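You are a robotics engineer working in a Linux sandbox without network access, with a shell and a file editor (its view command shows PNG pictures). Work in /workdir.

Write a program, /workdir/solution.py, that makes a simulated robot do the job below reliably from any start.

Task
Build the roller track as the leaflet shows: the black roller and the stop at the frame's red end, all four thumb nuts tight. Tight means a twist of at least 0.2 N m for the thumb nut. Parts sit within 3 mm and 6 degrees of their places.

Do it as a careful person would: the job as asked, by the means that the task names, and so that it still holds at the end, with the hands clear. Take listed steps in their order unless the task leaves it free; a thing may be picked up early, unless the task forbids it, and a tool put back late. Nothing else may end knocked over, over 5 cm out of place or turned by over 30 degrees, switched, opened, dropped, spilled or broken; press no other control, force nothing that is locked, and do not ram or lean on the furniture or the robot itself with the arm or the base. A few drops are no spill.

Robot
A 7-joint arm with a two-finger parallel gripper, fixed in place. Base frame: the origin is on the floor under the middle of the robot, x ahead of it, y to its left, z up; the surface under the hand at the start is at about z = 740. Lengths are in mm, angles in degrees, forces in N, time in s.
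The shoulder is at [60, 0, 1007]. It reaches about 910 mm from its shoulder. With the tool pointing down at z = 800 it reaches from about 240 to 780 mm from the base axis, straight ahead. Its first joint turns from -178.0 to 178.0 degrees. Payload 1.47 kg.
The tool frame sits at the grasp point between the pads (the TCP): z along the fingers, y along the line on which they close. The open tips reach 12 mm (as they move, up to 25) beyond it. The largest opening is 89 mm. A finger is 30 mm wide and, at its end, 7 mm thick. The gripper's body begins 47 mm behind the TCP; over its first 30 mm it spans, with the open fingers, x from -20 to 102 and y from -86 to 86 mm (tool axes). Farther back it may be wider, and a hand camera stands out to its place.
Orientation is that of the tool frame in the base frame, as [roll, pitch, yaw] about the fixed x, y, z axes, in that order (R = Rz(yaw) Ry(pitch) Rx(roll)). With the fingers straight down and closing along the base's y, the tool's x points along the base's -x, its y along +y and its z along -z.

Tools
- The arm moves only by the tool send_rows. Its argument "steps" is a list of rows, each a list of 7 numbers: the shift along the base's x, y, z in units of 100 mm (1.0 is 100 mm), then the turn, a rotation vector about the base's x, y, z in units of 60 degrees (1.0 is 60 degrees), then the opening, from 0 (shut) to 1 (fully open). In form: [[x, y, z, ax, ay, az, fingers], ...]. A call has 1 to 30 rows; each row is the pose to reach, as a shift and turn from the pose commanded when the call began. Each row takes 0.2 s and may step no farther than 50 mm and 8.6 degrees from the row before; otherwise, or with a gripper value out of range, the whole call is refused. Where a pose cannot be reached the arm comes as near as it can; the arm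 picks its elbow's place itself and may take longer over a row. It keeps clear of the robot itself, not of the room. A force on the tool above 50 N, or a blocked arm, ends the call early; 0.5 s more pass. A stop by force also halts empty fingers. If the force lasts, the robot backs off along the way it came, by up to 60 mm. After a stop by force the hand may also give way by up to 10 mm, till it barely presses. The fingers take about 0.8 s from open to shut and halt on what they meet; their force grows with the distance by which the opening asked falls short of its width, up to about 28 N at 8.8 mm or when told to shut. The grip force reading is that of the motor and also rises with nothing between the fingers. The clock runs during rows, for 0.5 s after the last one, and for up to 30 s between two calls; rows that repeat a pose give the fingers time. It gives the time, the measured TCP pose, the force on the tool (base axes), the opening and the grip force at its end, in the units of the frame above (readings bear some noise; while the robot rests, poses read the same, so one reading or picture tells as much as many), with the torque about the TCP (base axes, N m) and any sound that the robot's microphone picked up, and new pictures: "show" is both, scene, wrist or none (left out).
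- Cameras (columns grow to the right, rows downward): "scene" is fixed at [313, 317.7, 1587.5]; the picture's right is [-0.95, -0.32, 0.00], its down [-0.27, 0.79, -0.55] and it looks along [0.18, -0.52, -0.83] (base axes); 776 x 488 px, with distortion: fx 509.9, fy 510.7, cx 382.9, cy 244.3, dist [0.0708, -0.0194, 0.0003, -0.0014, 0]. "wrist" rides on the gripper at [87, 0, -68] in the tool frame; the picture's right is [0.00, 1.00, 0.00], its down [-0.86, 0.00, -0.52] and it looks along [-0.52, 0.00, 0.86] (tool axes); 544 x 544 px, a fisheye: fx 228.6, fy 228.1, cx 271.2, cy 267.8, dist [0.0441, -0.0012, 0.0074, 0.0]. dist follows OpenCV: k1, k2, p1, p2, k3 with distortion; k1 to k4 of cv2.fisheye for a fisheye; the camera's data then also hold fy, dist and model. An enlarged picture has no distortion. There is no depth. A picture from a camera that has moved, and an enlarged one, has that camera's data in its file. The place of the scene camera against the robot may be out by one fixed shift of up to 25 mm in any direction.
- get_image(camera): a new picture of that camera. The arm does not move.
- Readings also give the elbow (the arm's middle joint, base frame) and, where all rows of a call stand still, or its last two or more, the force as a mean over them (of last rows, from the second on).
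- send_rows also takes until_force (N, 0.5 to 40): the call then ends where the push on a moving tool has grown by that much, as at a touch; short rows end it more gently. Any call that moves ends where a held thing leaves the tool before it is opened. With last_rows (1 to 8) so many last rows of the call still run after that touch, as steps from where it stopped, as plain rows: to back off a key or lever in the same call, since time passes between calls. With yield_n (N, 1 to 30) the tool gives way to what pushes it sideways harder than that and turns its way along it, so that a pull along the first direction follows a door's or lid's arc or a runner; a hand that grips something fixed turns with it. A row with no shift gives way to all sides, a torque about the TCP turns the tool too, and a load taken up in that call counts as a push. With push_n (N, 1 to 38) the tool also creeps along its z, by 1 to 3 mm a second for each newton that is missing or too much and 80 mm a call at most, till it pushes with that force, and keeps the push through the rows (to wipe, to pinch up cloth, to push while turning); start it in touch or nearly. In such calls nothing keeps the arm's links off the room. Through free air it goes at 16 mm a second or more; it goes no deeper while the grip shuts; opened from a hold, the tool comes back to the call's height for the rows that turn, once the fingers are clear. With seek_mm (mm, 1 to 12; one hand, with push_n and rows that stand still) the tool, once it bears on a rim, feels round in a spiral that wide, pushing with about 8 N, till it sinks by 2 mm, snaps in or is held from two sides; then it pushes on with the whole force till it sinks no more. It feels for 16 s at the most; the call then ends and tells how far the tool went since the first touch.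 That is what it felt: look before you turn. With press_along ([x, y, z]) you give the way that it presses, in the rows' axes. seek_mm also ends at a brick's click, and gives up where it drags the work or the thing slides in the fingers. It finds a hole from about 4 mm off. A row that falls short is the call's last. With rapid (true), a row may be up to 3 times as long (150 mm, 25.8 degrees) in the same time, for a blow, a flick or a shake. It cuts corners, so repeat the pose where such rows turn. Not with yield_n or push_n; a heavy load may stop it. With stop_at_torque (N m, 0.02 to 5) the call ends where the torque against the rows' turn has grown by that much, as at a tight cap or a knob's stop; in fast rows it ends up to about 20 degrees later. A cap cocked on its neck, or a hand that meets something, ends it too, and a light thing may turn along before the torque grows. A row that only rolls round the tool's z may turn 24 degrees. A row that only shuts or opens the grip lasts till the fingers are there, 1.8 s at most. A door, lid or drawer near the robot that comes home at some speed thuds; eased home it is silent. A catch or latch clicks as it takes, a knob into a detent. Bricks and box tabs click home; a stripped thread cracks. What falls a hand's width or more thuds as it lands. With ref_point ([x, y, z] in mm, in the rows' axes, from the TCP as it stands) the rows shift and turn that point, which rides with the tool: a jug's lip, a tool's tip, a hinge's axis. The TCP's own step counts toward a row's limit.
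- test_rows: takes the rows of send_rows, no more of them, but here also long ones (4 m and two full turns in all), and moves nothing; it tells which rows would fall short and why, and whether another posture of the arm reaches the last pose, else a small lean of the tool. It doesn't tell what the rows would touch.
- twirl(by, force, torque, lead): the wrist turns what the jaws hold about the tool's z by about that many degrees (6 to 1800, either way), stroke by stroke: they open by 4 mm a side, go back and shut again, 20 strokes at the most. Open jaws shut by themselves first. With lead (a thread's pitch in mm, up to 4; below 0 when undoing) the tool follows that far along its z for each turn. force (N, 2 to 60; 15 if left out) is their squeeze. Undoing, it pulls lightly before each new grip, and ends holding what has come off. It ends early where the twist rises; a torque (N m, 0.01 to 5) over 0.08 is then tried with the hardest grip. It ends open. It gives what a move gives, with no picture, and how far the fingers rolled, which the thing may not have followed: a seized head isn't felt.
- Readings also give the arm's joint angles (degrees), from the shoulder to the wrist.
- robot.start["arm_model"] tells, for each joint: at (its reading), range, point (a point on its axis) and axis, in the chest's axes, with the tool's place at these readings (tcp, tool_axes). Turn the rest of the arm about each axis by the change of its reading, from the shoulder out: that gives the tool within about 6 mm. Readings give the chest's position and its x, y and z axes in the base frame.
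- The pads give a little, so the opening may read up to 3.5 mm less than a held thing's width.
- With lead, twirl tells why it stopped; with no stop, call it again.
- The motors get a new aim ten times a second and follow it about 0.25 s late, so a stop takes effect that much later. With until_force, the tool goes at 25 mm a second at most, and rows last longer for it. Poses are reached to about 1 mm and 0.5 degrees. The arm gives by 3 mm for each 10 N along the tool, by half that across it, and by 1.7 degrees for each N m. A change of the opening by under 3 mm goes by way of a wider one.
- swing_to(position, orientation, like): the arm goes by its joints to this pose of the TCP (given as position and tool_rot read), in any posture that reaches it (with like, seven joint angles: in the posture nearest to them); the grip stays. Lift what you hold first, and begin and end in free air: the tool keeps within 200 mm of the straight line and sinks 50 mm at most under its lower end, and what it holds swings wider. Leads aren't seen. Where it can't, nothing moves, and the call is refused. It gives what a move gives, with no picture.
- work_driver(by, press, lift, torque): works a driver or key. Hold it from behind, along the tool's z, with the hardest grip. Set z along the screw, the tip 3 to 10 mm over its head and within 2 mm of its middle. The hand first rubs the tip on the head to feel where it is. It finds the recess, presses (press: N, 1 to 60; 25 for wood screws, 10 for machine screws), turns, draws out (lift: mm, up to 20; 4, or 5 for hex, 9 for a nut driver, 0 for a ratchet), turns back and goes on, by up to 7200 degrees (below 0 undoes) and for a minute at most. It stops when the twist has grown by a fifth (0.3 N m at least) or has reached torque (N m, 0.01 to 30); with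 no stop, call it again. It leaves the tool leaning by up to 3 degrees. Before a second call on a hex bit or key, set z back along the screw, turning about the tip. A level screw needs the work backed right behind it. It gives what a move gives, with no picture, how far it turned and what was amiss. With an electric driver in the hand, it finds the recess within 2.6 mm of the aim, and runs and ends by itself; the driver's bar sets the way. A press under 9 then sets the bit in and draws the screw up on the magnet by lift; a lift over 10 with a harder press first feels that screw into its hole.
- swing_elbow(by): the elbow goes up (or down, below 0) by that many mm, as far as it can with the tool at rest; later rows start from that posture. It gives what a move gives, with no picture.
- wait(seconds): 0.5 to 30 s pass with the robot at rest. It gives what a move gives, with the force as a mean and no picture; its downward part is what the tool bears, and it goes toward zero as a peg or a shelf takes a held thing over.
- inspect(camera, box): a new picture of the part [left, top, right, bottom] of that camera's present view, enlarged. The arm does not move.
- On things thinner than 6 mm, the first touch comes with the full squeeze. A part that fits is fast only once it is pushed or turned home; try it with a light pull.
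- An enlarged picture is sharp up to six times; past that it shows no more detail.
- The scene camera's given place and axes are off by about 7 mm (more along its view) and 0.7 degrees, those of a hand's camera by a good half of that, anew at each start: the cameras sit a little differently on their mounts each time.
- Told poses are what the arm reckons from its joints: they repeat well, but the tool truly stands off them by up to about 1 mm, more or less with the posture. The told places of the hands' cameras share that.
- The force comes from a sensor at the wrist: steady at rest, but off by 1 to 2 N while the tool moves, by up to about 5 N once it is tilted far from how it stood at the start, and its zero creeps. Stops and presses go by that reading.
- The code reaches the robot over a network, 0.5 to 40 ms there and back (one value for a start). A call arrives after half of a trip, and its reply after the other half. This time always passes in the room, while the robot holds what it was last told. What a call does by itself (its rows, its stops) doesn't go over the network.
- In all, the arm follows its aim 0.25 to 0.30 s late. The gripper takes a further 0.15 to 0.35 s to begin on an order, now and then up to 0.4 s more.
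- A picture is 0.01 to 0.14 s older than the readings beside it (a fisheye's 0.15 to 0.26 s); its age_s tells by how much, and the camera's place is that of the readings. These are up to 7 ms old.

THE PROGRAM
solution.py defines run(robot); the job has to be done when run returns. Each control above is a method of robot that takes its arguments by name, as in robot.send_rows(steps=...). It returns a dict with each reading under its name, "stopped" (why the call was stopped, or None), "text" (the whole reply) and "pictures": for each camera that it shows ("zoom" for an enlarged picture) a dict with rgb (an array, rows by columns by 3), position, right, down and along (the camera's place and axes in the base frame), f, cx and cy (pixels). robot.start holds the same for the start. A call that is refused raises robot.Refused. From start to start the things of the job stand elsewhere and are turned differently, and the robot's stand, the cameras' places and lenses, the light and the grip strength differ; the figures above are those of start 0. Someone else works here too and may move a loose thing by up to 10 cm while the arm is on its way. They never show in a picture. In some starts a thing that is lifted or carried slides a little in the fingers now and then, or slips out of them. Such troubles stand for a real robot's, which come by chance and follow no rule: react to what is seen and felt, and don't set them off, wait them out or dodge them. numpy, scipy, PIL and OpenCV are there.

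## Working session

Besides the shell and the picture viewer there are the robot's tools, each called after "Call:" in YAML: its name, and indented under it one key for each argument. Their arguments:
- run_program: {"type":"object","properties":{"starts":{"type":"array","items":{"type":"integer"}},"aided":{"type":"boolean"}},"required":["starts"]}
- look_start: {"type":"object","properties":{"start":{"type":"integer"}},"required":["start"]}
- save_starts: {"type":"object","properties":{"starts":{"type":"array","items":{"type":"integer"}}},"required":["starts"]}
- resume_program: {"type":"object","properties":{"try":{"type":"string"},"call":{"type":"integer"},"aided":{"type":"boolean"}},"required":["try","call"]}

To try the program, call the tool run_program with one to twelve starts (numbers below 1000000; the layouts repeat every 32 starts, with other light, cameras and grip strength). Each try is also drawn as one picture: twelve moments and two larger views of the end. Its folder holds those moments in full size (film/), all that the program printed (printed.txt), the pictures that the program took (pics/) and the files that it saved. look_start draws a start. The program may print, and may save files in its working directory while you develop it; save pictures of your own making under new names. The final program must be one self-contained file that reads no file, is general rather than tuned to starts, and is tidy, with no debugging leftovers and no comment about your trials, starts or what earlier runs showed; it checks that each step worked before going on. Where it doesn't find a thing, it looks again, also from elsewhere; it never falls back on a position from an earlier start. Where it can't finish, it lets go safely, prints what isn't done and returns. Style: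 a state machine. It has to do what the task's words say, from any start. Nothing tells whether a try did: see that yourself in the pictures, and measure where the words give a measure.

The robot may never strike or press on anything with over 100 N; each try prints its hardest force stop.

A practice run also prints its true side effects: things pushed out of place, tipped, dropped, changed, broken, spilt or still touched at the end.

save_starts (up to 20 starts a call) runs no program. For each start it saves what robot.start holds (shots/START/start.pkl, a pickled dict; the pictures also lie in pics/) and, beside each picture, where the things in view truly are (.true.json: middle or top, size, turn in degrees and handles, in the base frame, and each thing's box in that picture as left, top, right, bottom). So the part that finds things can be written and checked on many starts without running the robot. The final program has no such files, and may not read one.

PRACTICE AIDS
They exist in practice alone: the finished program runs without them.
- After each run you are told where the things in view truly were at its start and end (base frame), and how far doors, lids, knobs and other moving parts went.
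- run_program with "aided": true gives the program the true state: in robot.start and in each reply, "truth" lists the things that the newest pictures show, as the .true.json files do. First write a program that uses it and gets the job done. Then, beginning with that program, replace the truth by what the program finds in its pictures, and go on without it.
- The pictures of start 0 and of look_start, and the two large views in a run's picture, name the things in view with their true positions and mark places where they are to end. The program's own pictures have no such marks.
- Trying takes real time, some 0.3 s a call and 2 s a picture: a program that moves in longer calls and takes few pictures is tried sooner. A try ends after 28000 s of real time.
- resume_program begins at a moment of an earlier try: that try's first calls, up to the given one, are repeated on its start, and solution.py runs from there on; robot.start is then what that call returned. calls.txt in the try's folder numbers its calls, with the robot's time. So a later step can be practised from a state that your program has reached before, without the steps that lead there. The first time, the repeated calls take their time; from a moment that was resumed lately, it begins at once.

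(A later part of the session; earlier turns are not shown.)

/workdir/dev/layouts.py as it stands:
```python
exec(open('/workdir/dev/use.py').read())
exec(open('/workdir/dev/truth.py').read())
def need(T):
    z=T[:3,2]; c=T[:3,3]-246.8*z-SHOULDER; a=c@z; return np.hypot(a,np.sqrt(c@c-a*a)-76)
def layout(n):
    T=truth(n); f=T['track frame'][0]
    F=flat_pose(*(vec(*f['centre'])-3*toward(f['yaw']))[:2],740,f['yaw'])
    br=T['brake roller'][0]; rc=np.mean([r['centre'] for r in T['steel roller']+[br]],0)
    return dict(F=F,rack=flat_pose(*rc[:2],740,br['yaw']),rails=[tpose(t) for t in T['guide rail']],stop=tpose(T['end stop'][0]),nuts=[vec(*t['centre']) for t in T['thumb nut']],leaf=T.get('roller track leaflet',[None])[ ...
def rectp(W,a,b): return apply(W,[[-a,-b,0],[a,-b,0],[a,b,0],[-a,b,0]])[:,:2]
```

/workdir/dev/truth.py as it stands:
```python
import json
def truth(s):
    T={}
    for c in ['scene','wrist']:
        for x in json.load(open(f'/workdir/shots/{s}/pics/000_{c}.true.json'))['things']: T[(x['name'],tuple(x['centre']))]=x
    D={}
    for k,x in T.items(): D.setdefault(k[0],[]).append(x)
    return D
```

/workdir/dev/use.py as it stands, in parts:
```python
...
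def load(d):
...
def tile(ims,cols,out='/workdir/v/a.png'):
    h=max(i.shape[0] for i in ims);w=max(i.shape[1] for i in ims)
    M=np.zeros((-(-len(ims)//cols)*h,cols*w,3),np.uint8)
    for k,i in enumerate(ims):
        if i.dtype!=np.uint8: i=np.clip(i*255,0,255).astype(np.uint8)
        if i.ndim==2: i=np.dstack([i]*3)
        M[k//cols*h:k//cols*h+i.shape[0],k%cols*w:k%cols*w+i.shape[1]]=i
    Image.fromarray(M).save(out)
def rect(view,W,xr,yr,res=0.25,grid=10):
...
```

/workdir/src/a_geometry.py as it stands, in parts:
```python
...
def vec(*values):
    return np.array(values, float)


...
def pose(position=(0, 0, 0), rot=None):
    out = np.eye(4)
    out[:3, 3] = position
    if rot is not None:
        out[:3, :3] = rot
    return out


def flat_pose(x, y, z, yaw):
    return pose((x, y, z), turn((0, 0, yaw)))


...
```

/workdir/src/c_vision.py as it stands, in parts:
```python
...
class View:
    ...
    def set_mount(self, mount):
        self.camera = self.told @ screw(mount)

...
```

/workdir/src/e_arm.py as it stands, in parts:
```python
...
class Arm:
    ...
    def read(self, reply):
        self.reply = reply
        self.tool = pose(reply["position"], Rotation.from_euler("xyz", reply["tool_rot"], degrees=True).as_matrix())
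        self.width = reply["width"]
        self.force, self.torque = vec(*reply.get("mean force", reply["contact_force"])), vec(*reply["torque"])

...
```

View /workdir/v/a.png

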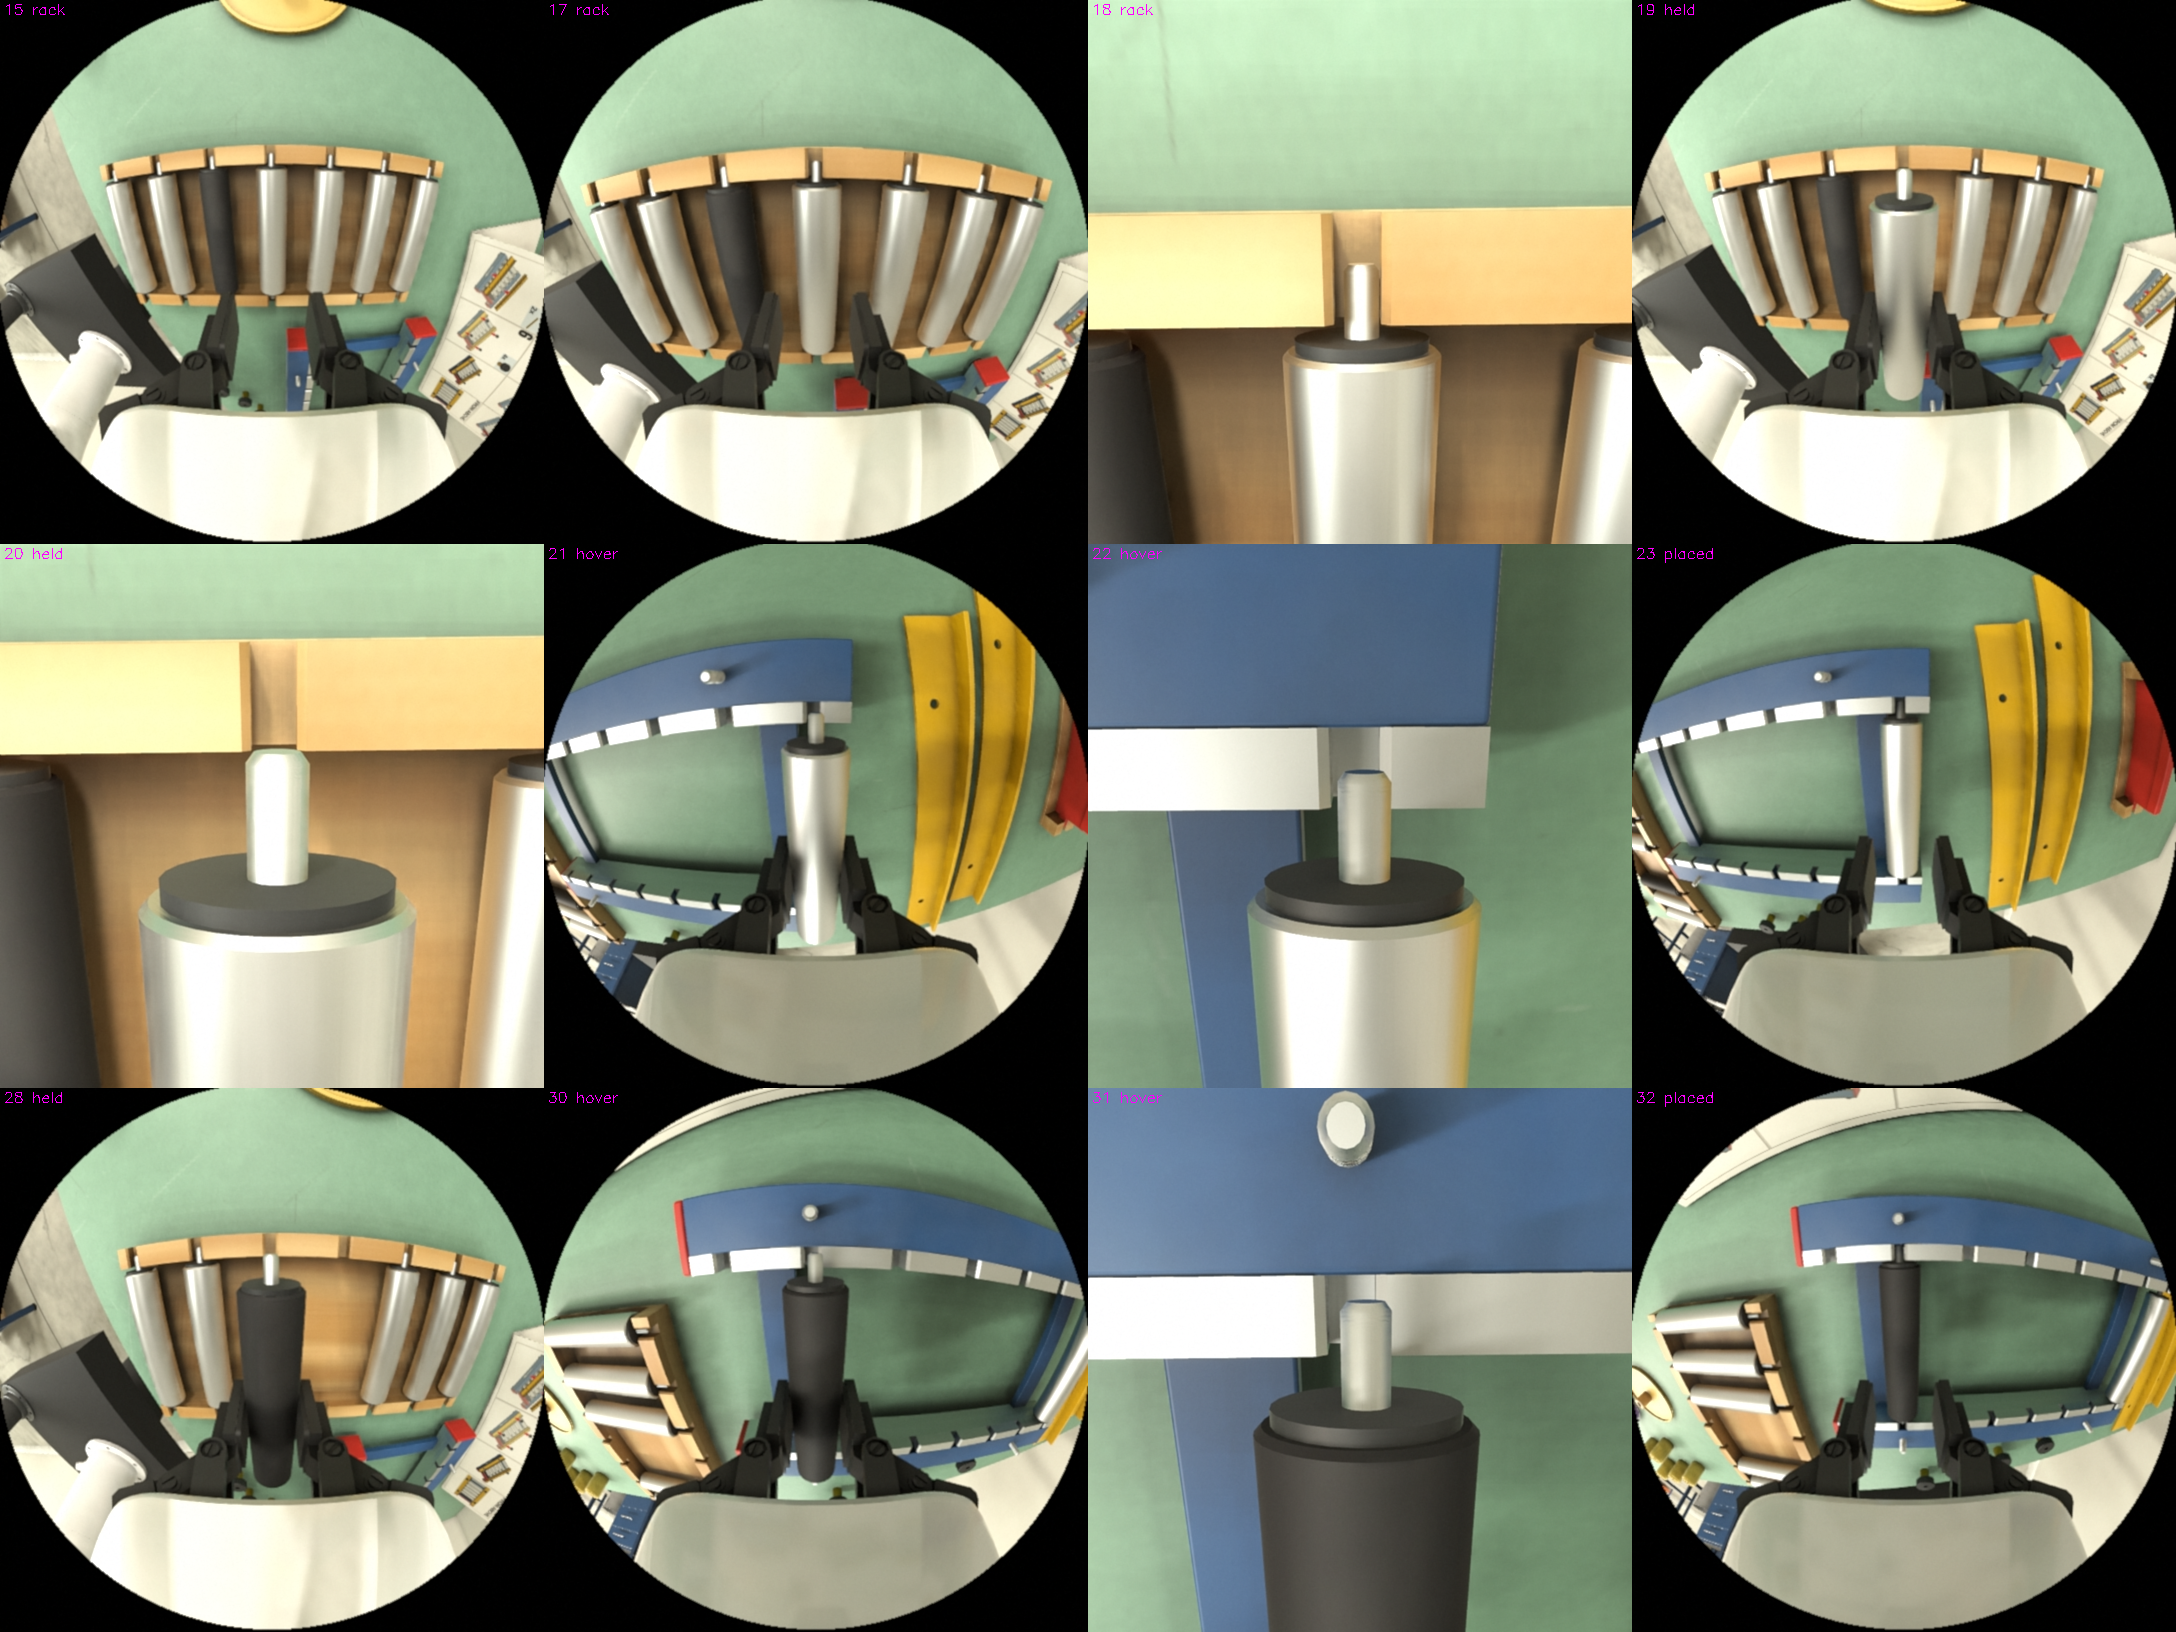

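View /workdir/v/b.png

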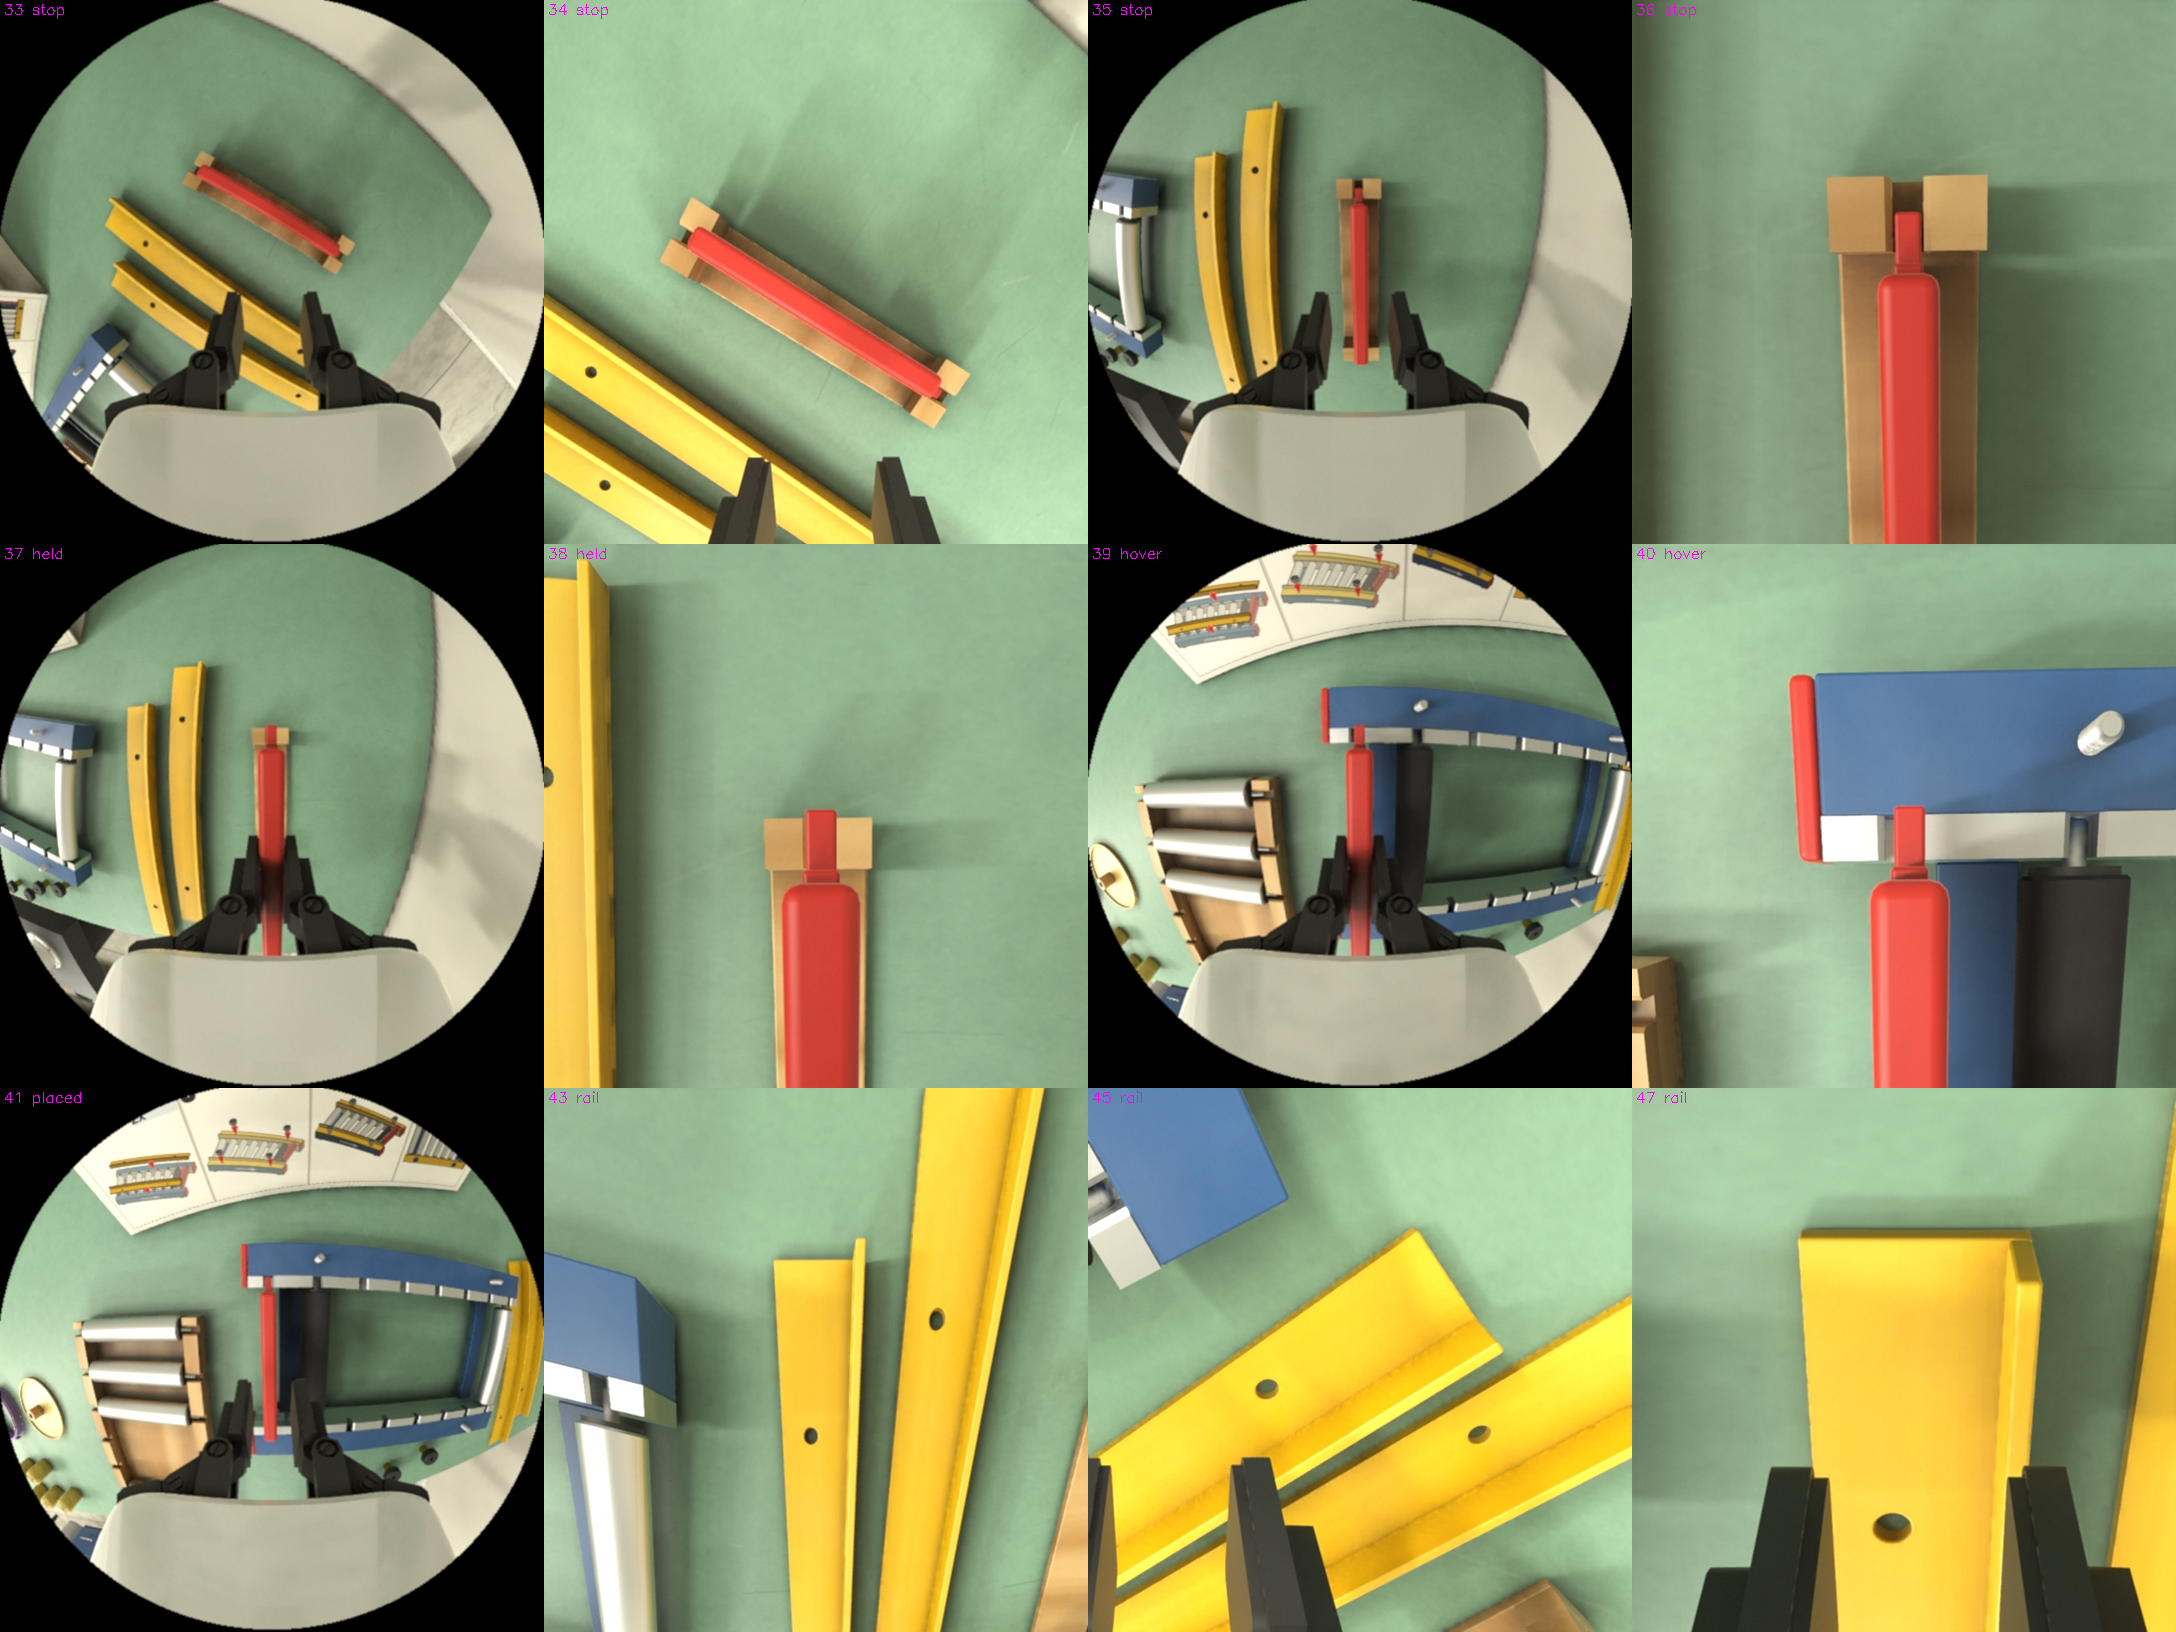

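View /workdir/v/c.png

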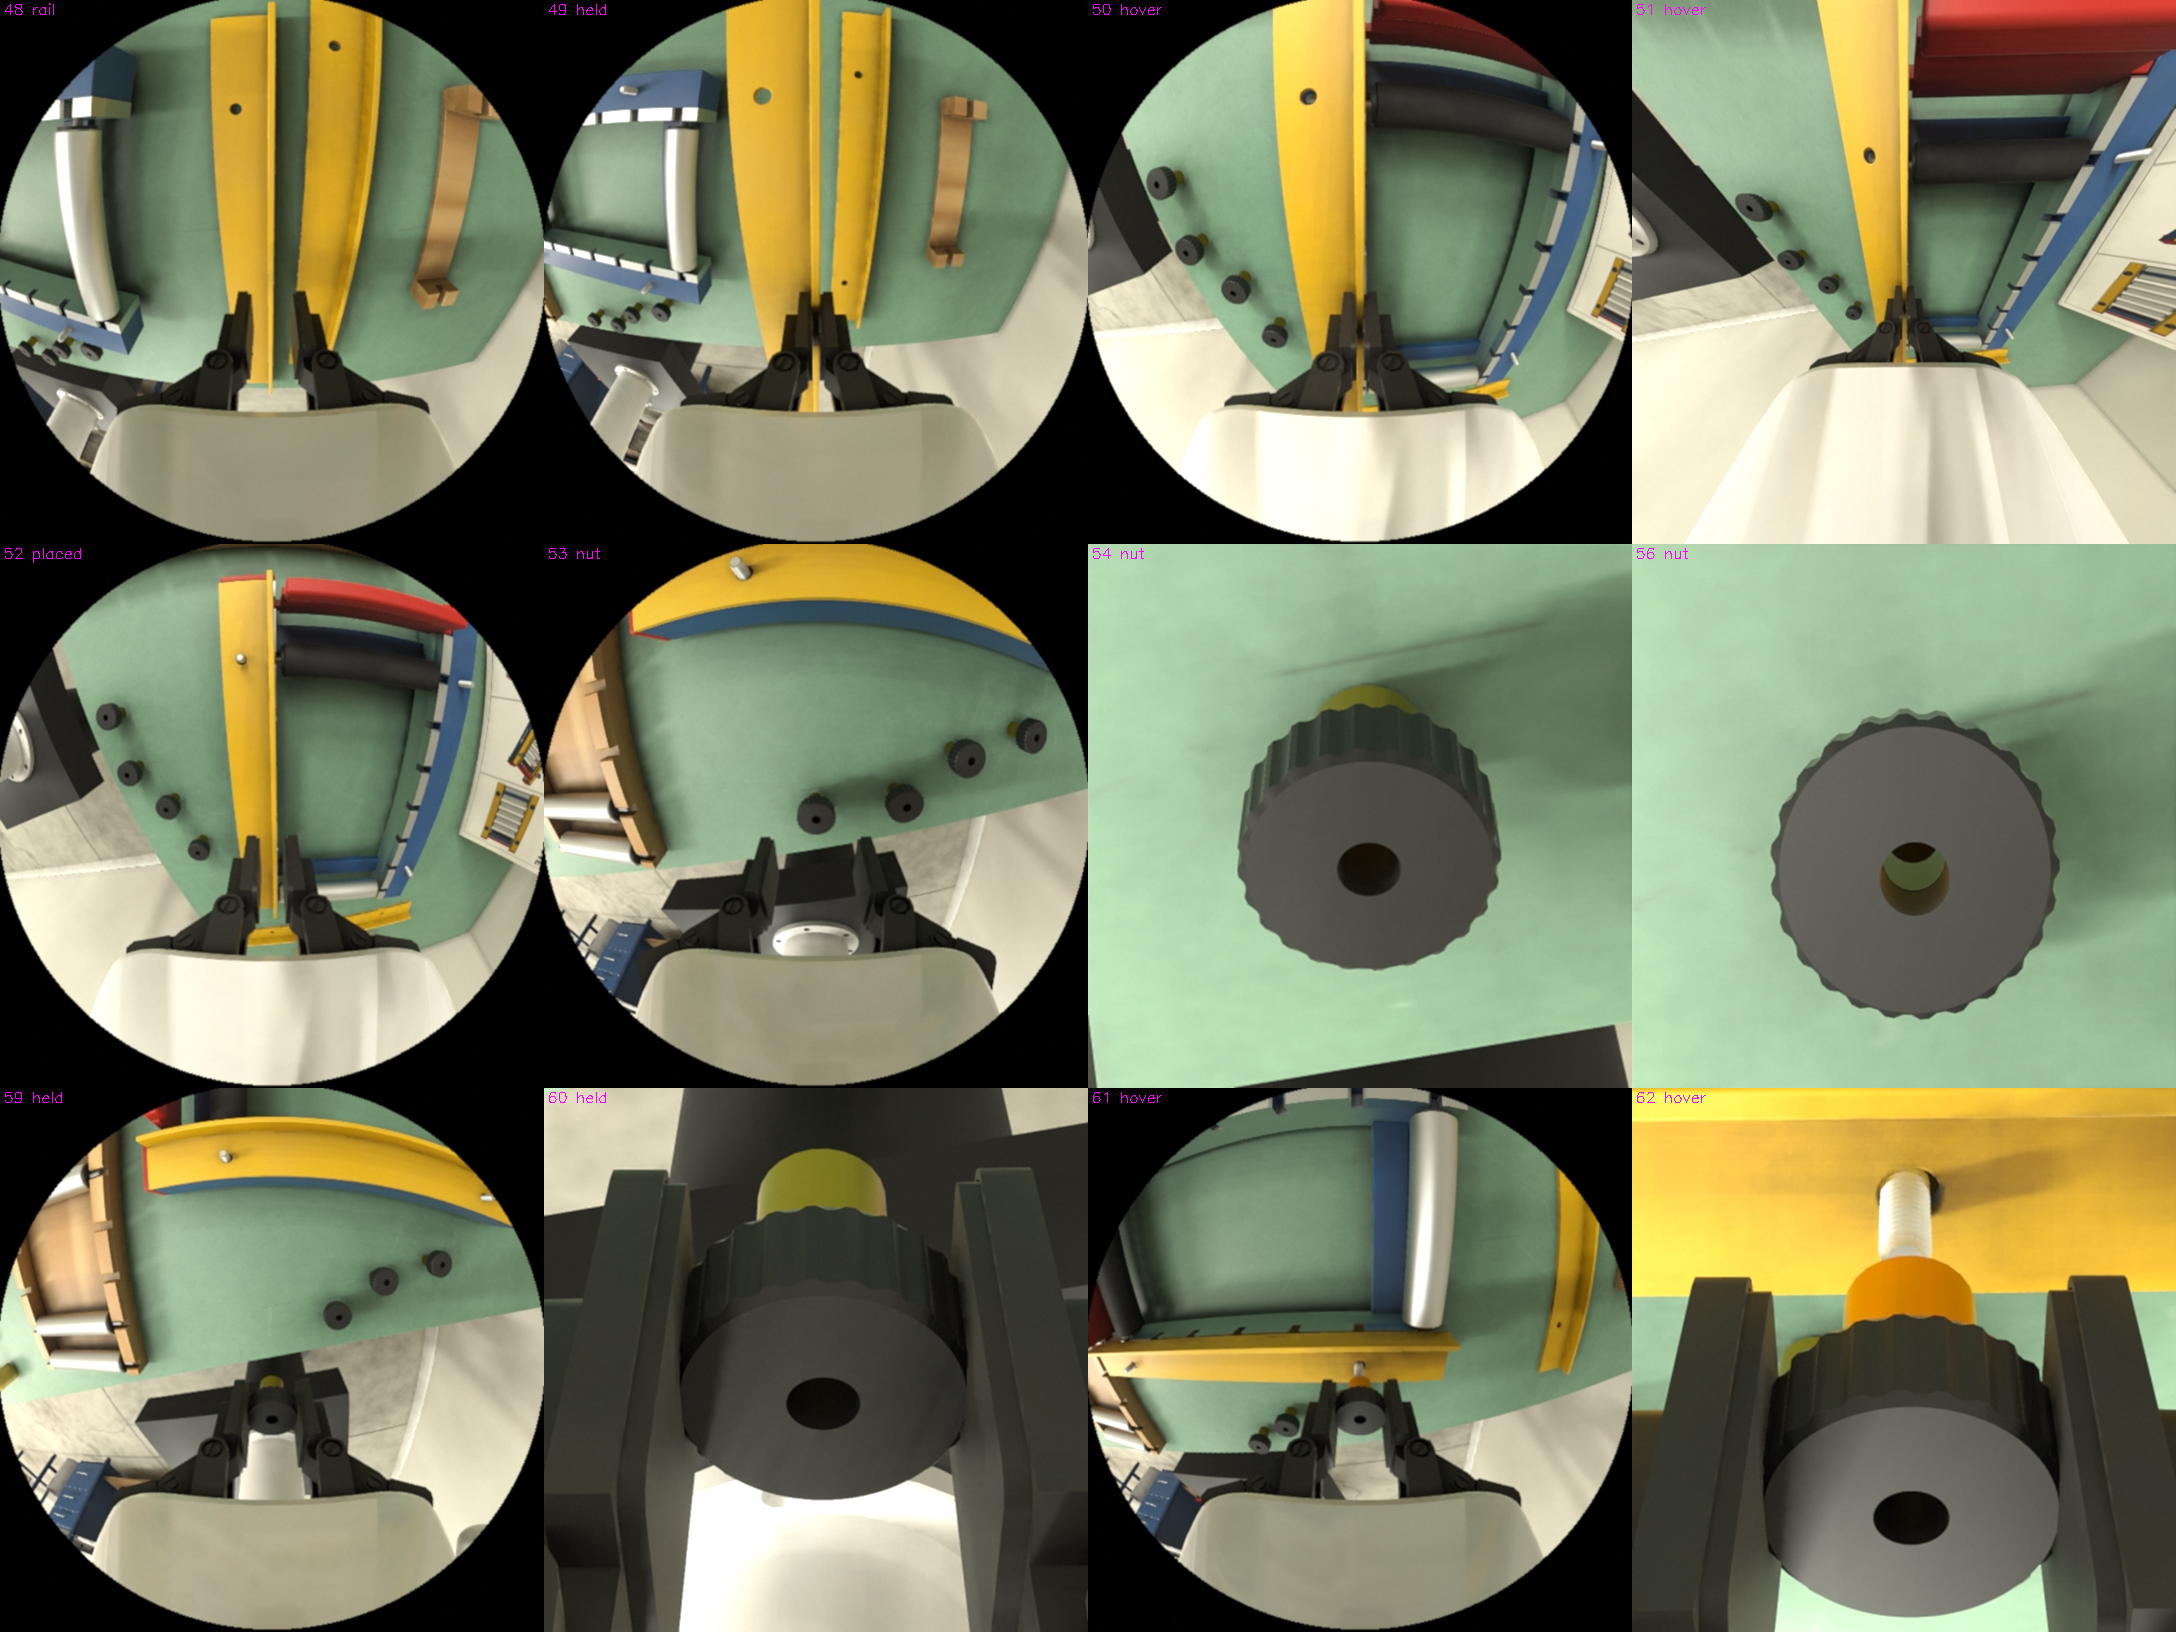

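```bash
cd /workdir; cat > /tmp/a.py <<'E'
exec(open('/workdir/dev/use.py').read())
V,T=load('008_start7')
m=vec(0.97,2.25,-7.19,0.229,-0.163,0.475)
for v in V: v.set_mount(m)
def plane(v,x): # tool plane x=const; picture x = tool y, picture y = tool z
    return v.tool@pose((x,0,0),np.array([[0,0,1],[1,0,0],[0,1,0.]]))
ims=[]
for i,x in ((62,15),(62,8),(61,15),(61,8),(21,15),(17,15)):
    ims.append(rect(V[i],plane(V[i],x),(-10,70),(-50,35),res=0.125,grid=5))
tile(ims,3)
print([V[i].width for i in (62,21,17)])
E
python3 /tmp/a.py
```

```text
[26.9, 27.5, 40.0]
```

View /workdir/v/a.png

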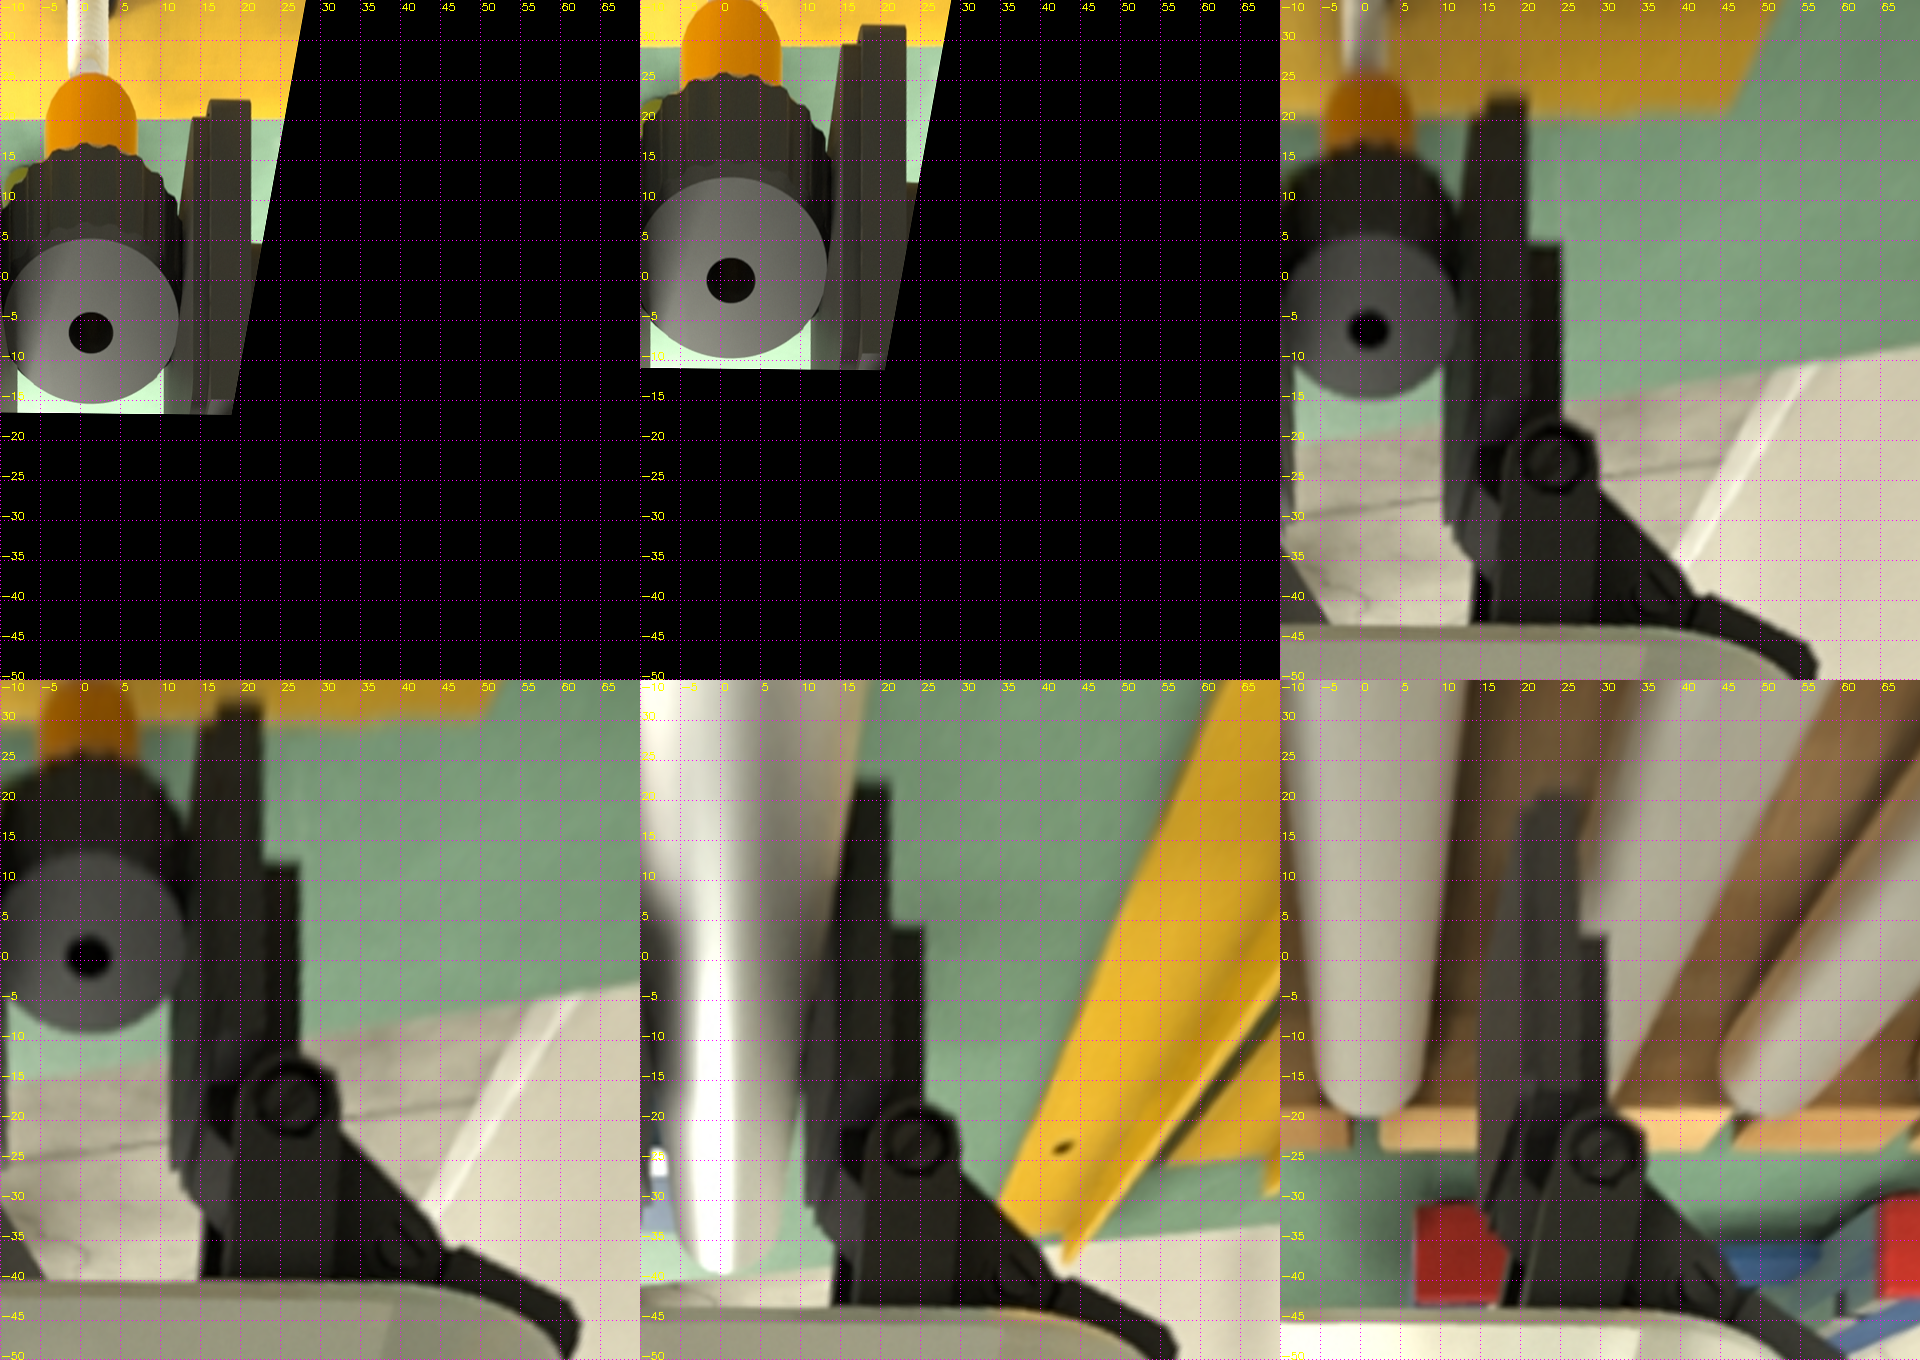

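```bash
cd /workdir; cat > /tmp/a.py <<'E'
exec(open('/workdir/dev/layouts.py').read())
V,T=load('008_start7')
m=vec(0.97,2.25,-7.19,0.229,-0.163,0.475)
for v in V: v.set_mount(m)
L=layout(7)
ims=[]
R=L['rack']; S=L['stop']
print(R,S)
ims.append(rect(V[17],R@pose((0,0,30)),(-190,190),(-110,110),res=0.4,grid=10))
ims.append(rect(V[28],R@pose((0,0,30)),(-190,190),(-110,110),res=0.4,grid=10))
side=pose((0,0,0),np.array([[0,0,1],[1,0,0],[0,1,0.]]))
V2,_=load('008_start15')
for v in V2: v.set_mount(vec(-2.71,2.17,0.41,-0.084,0.095,-0.25))
F=flat_pose(511.83,-175.49,740,77.89)
ims.append(rect(V[52],F@pose((151,0,0))@side,(-95,95),(-10,100),res=0.2,grid=10))
ims.append(rect(V[48],S@pose((0,0,27))@flat_pose(0,0,0,90),(-95,95),(-55,55),res=0.2,grid=10))
ims.append(rect(V[34],S@pose((0,0,27))@flat_pose(0,0,0,90),(-95,95),(-55,55),res=0.2,grid=10))
ims.append(rect(V[34],S@pose((0,0,59))@flat_pose(0,0,0,90),(-95,95),(-55,55),res=0.2,grid=10))
tile(ims,2)
E
python3 /tmp/a.py
```

```text
[[  0.97   0.24   0.   455.29]
 [ -0.24   0.97   0.   164.57]
 [  0.     0.     1.   740.  ]
 [  0.     0.     0.     1.  ]] [[   0.07    1.      0.    490.  ]
 [  -1.      0.07    0.   -591.  ]
 [   0.      0.      1.    740.  ]
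 [   0.      0.      0.      1.  ]]
```

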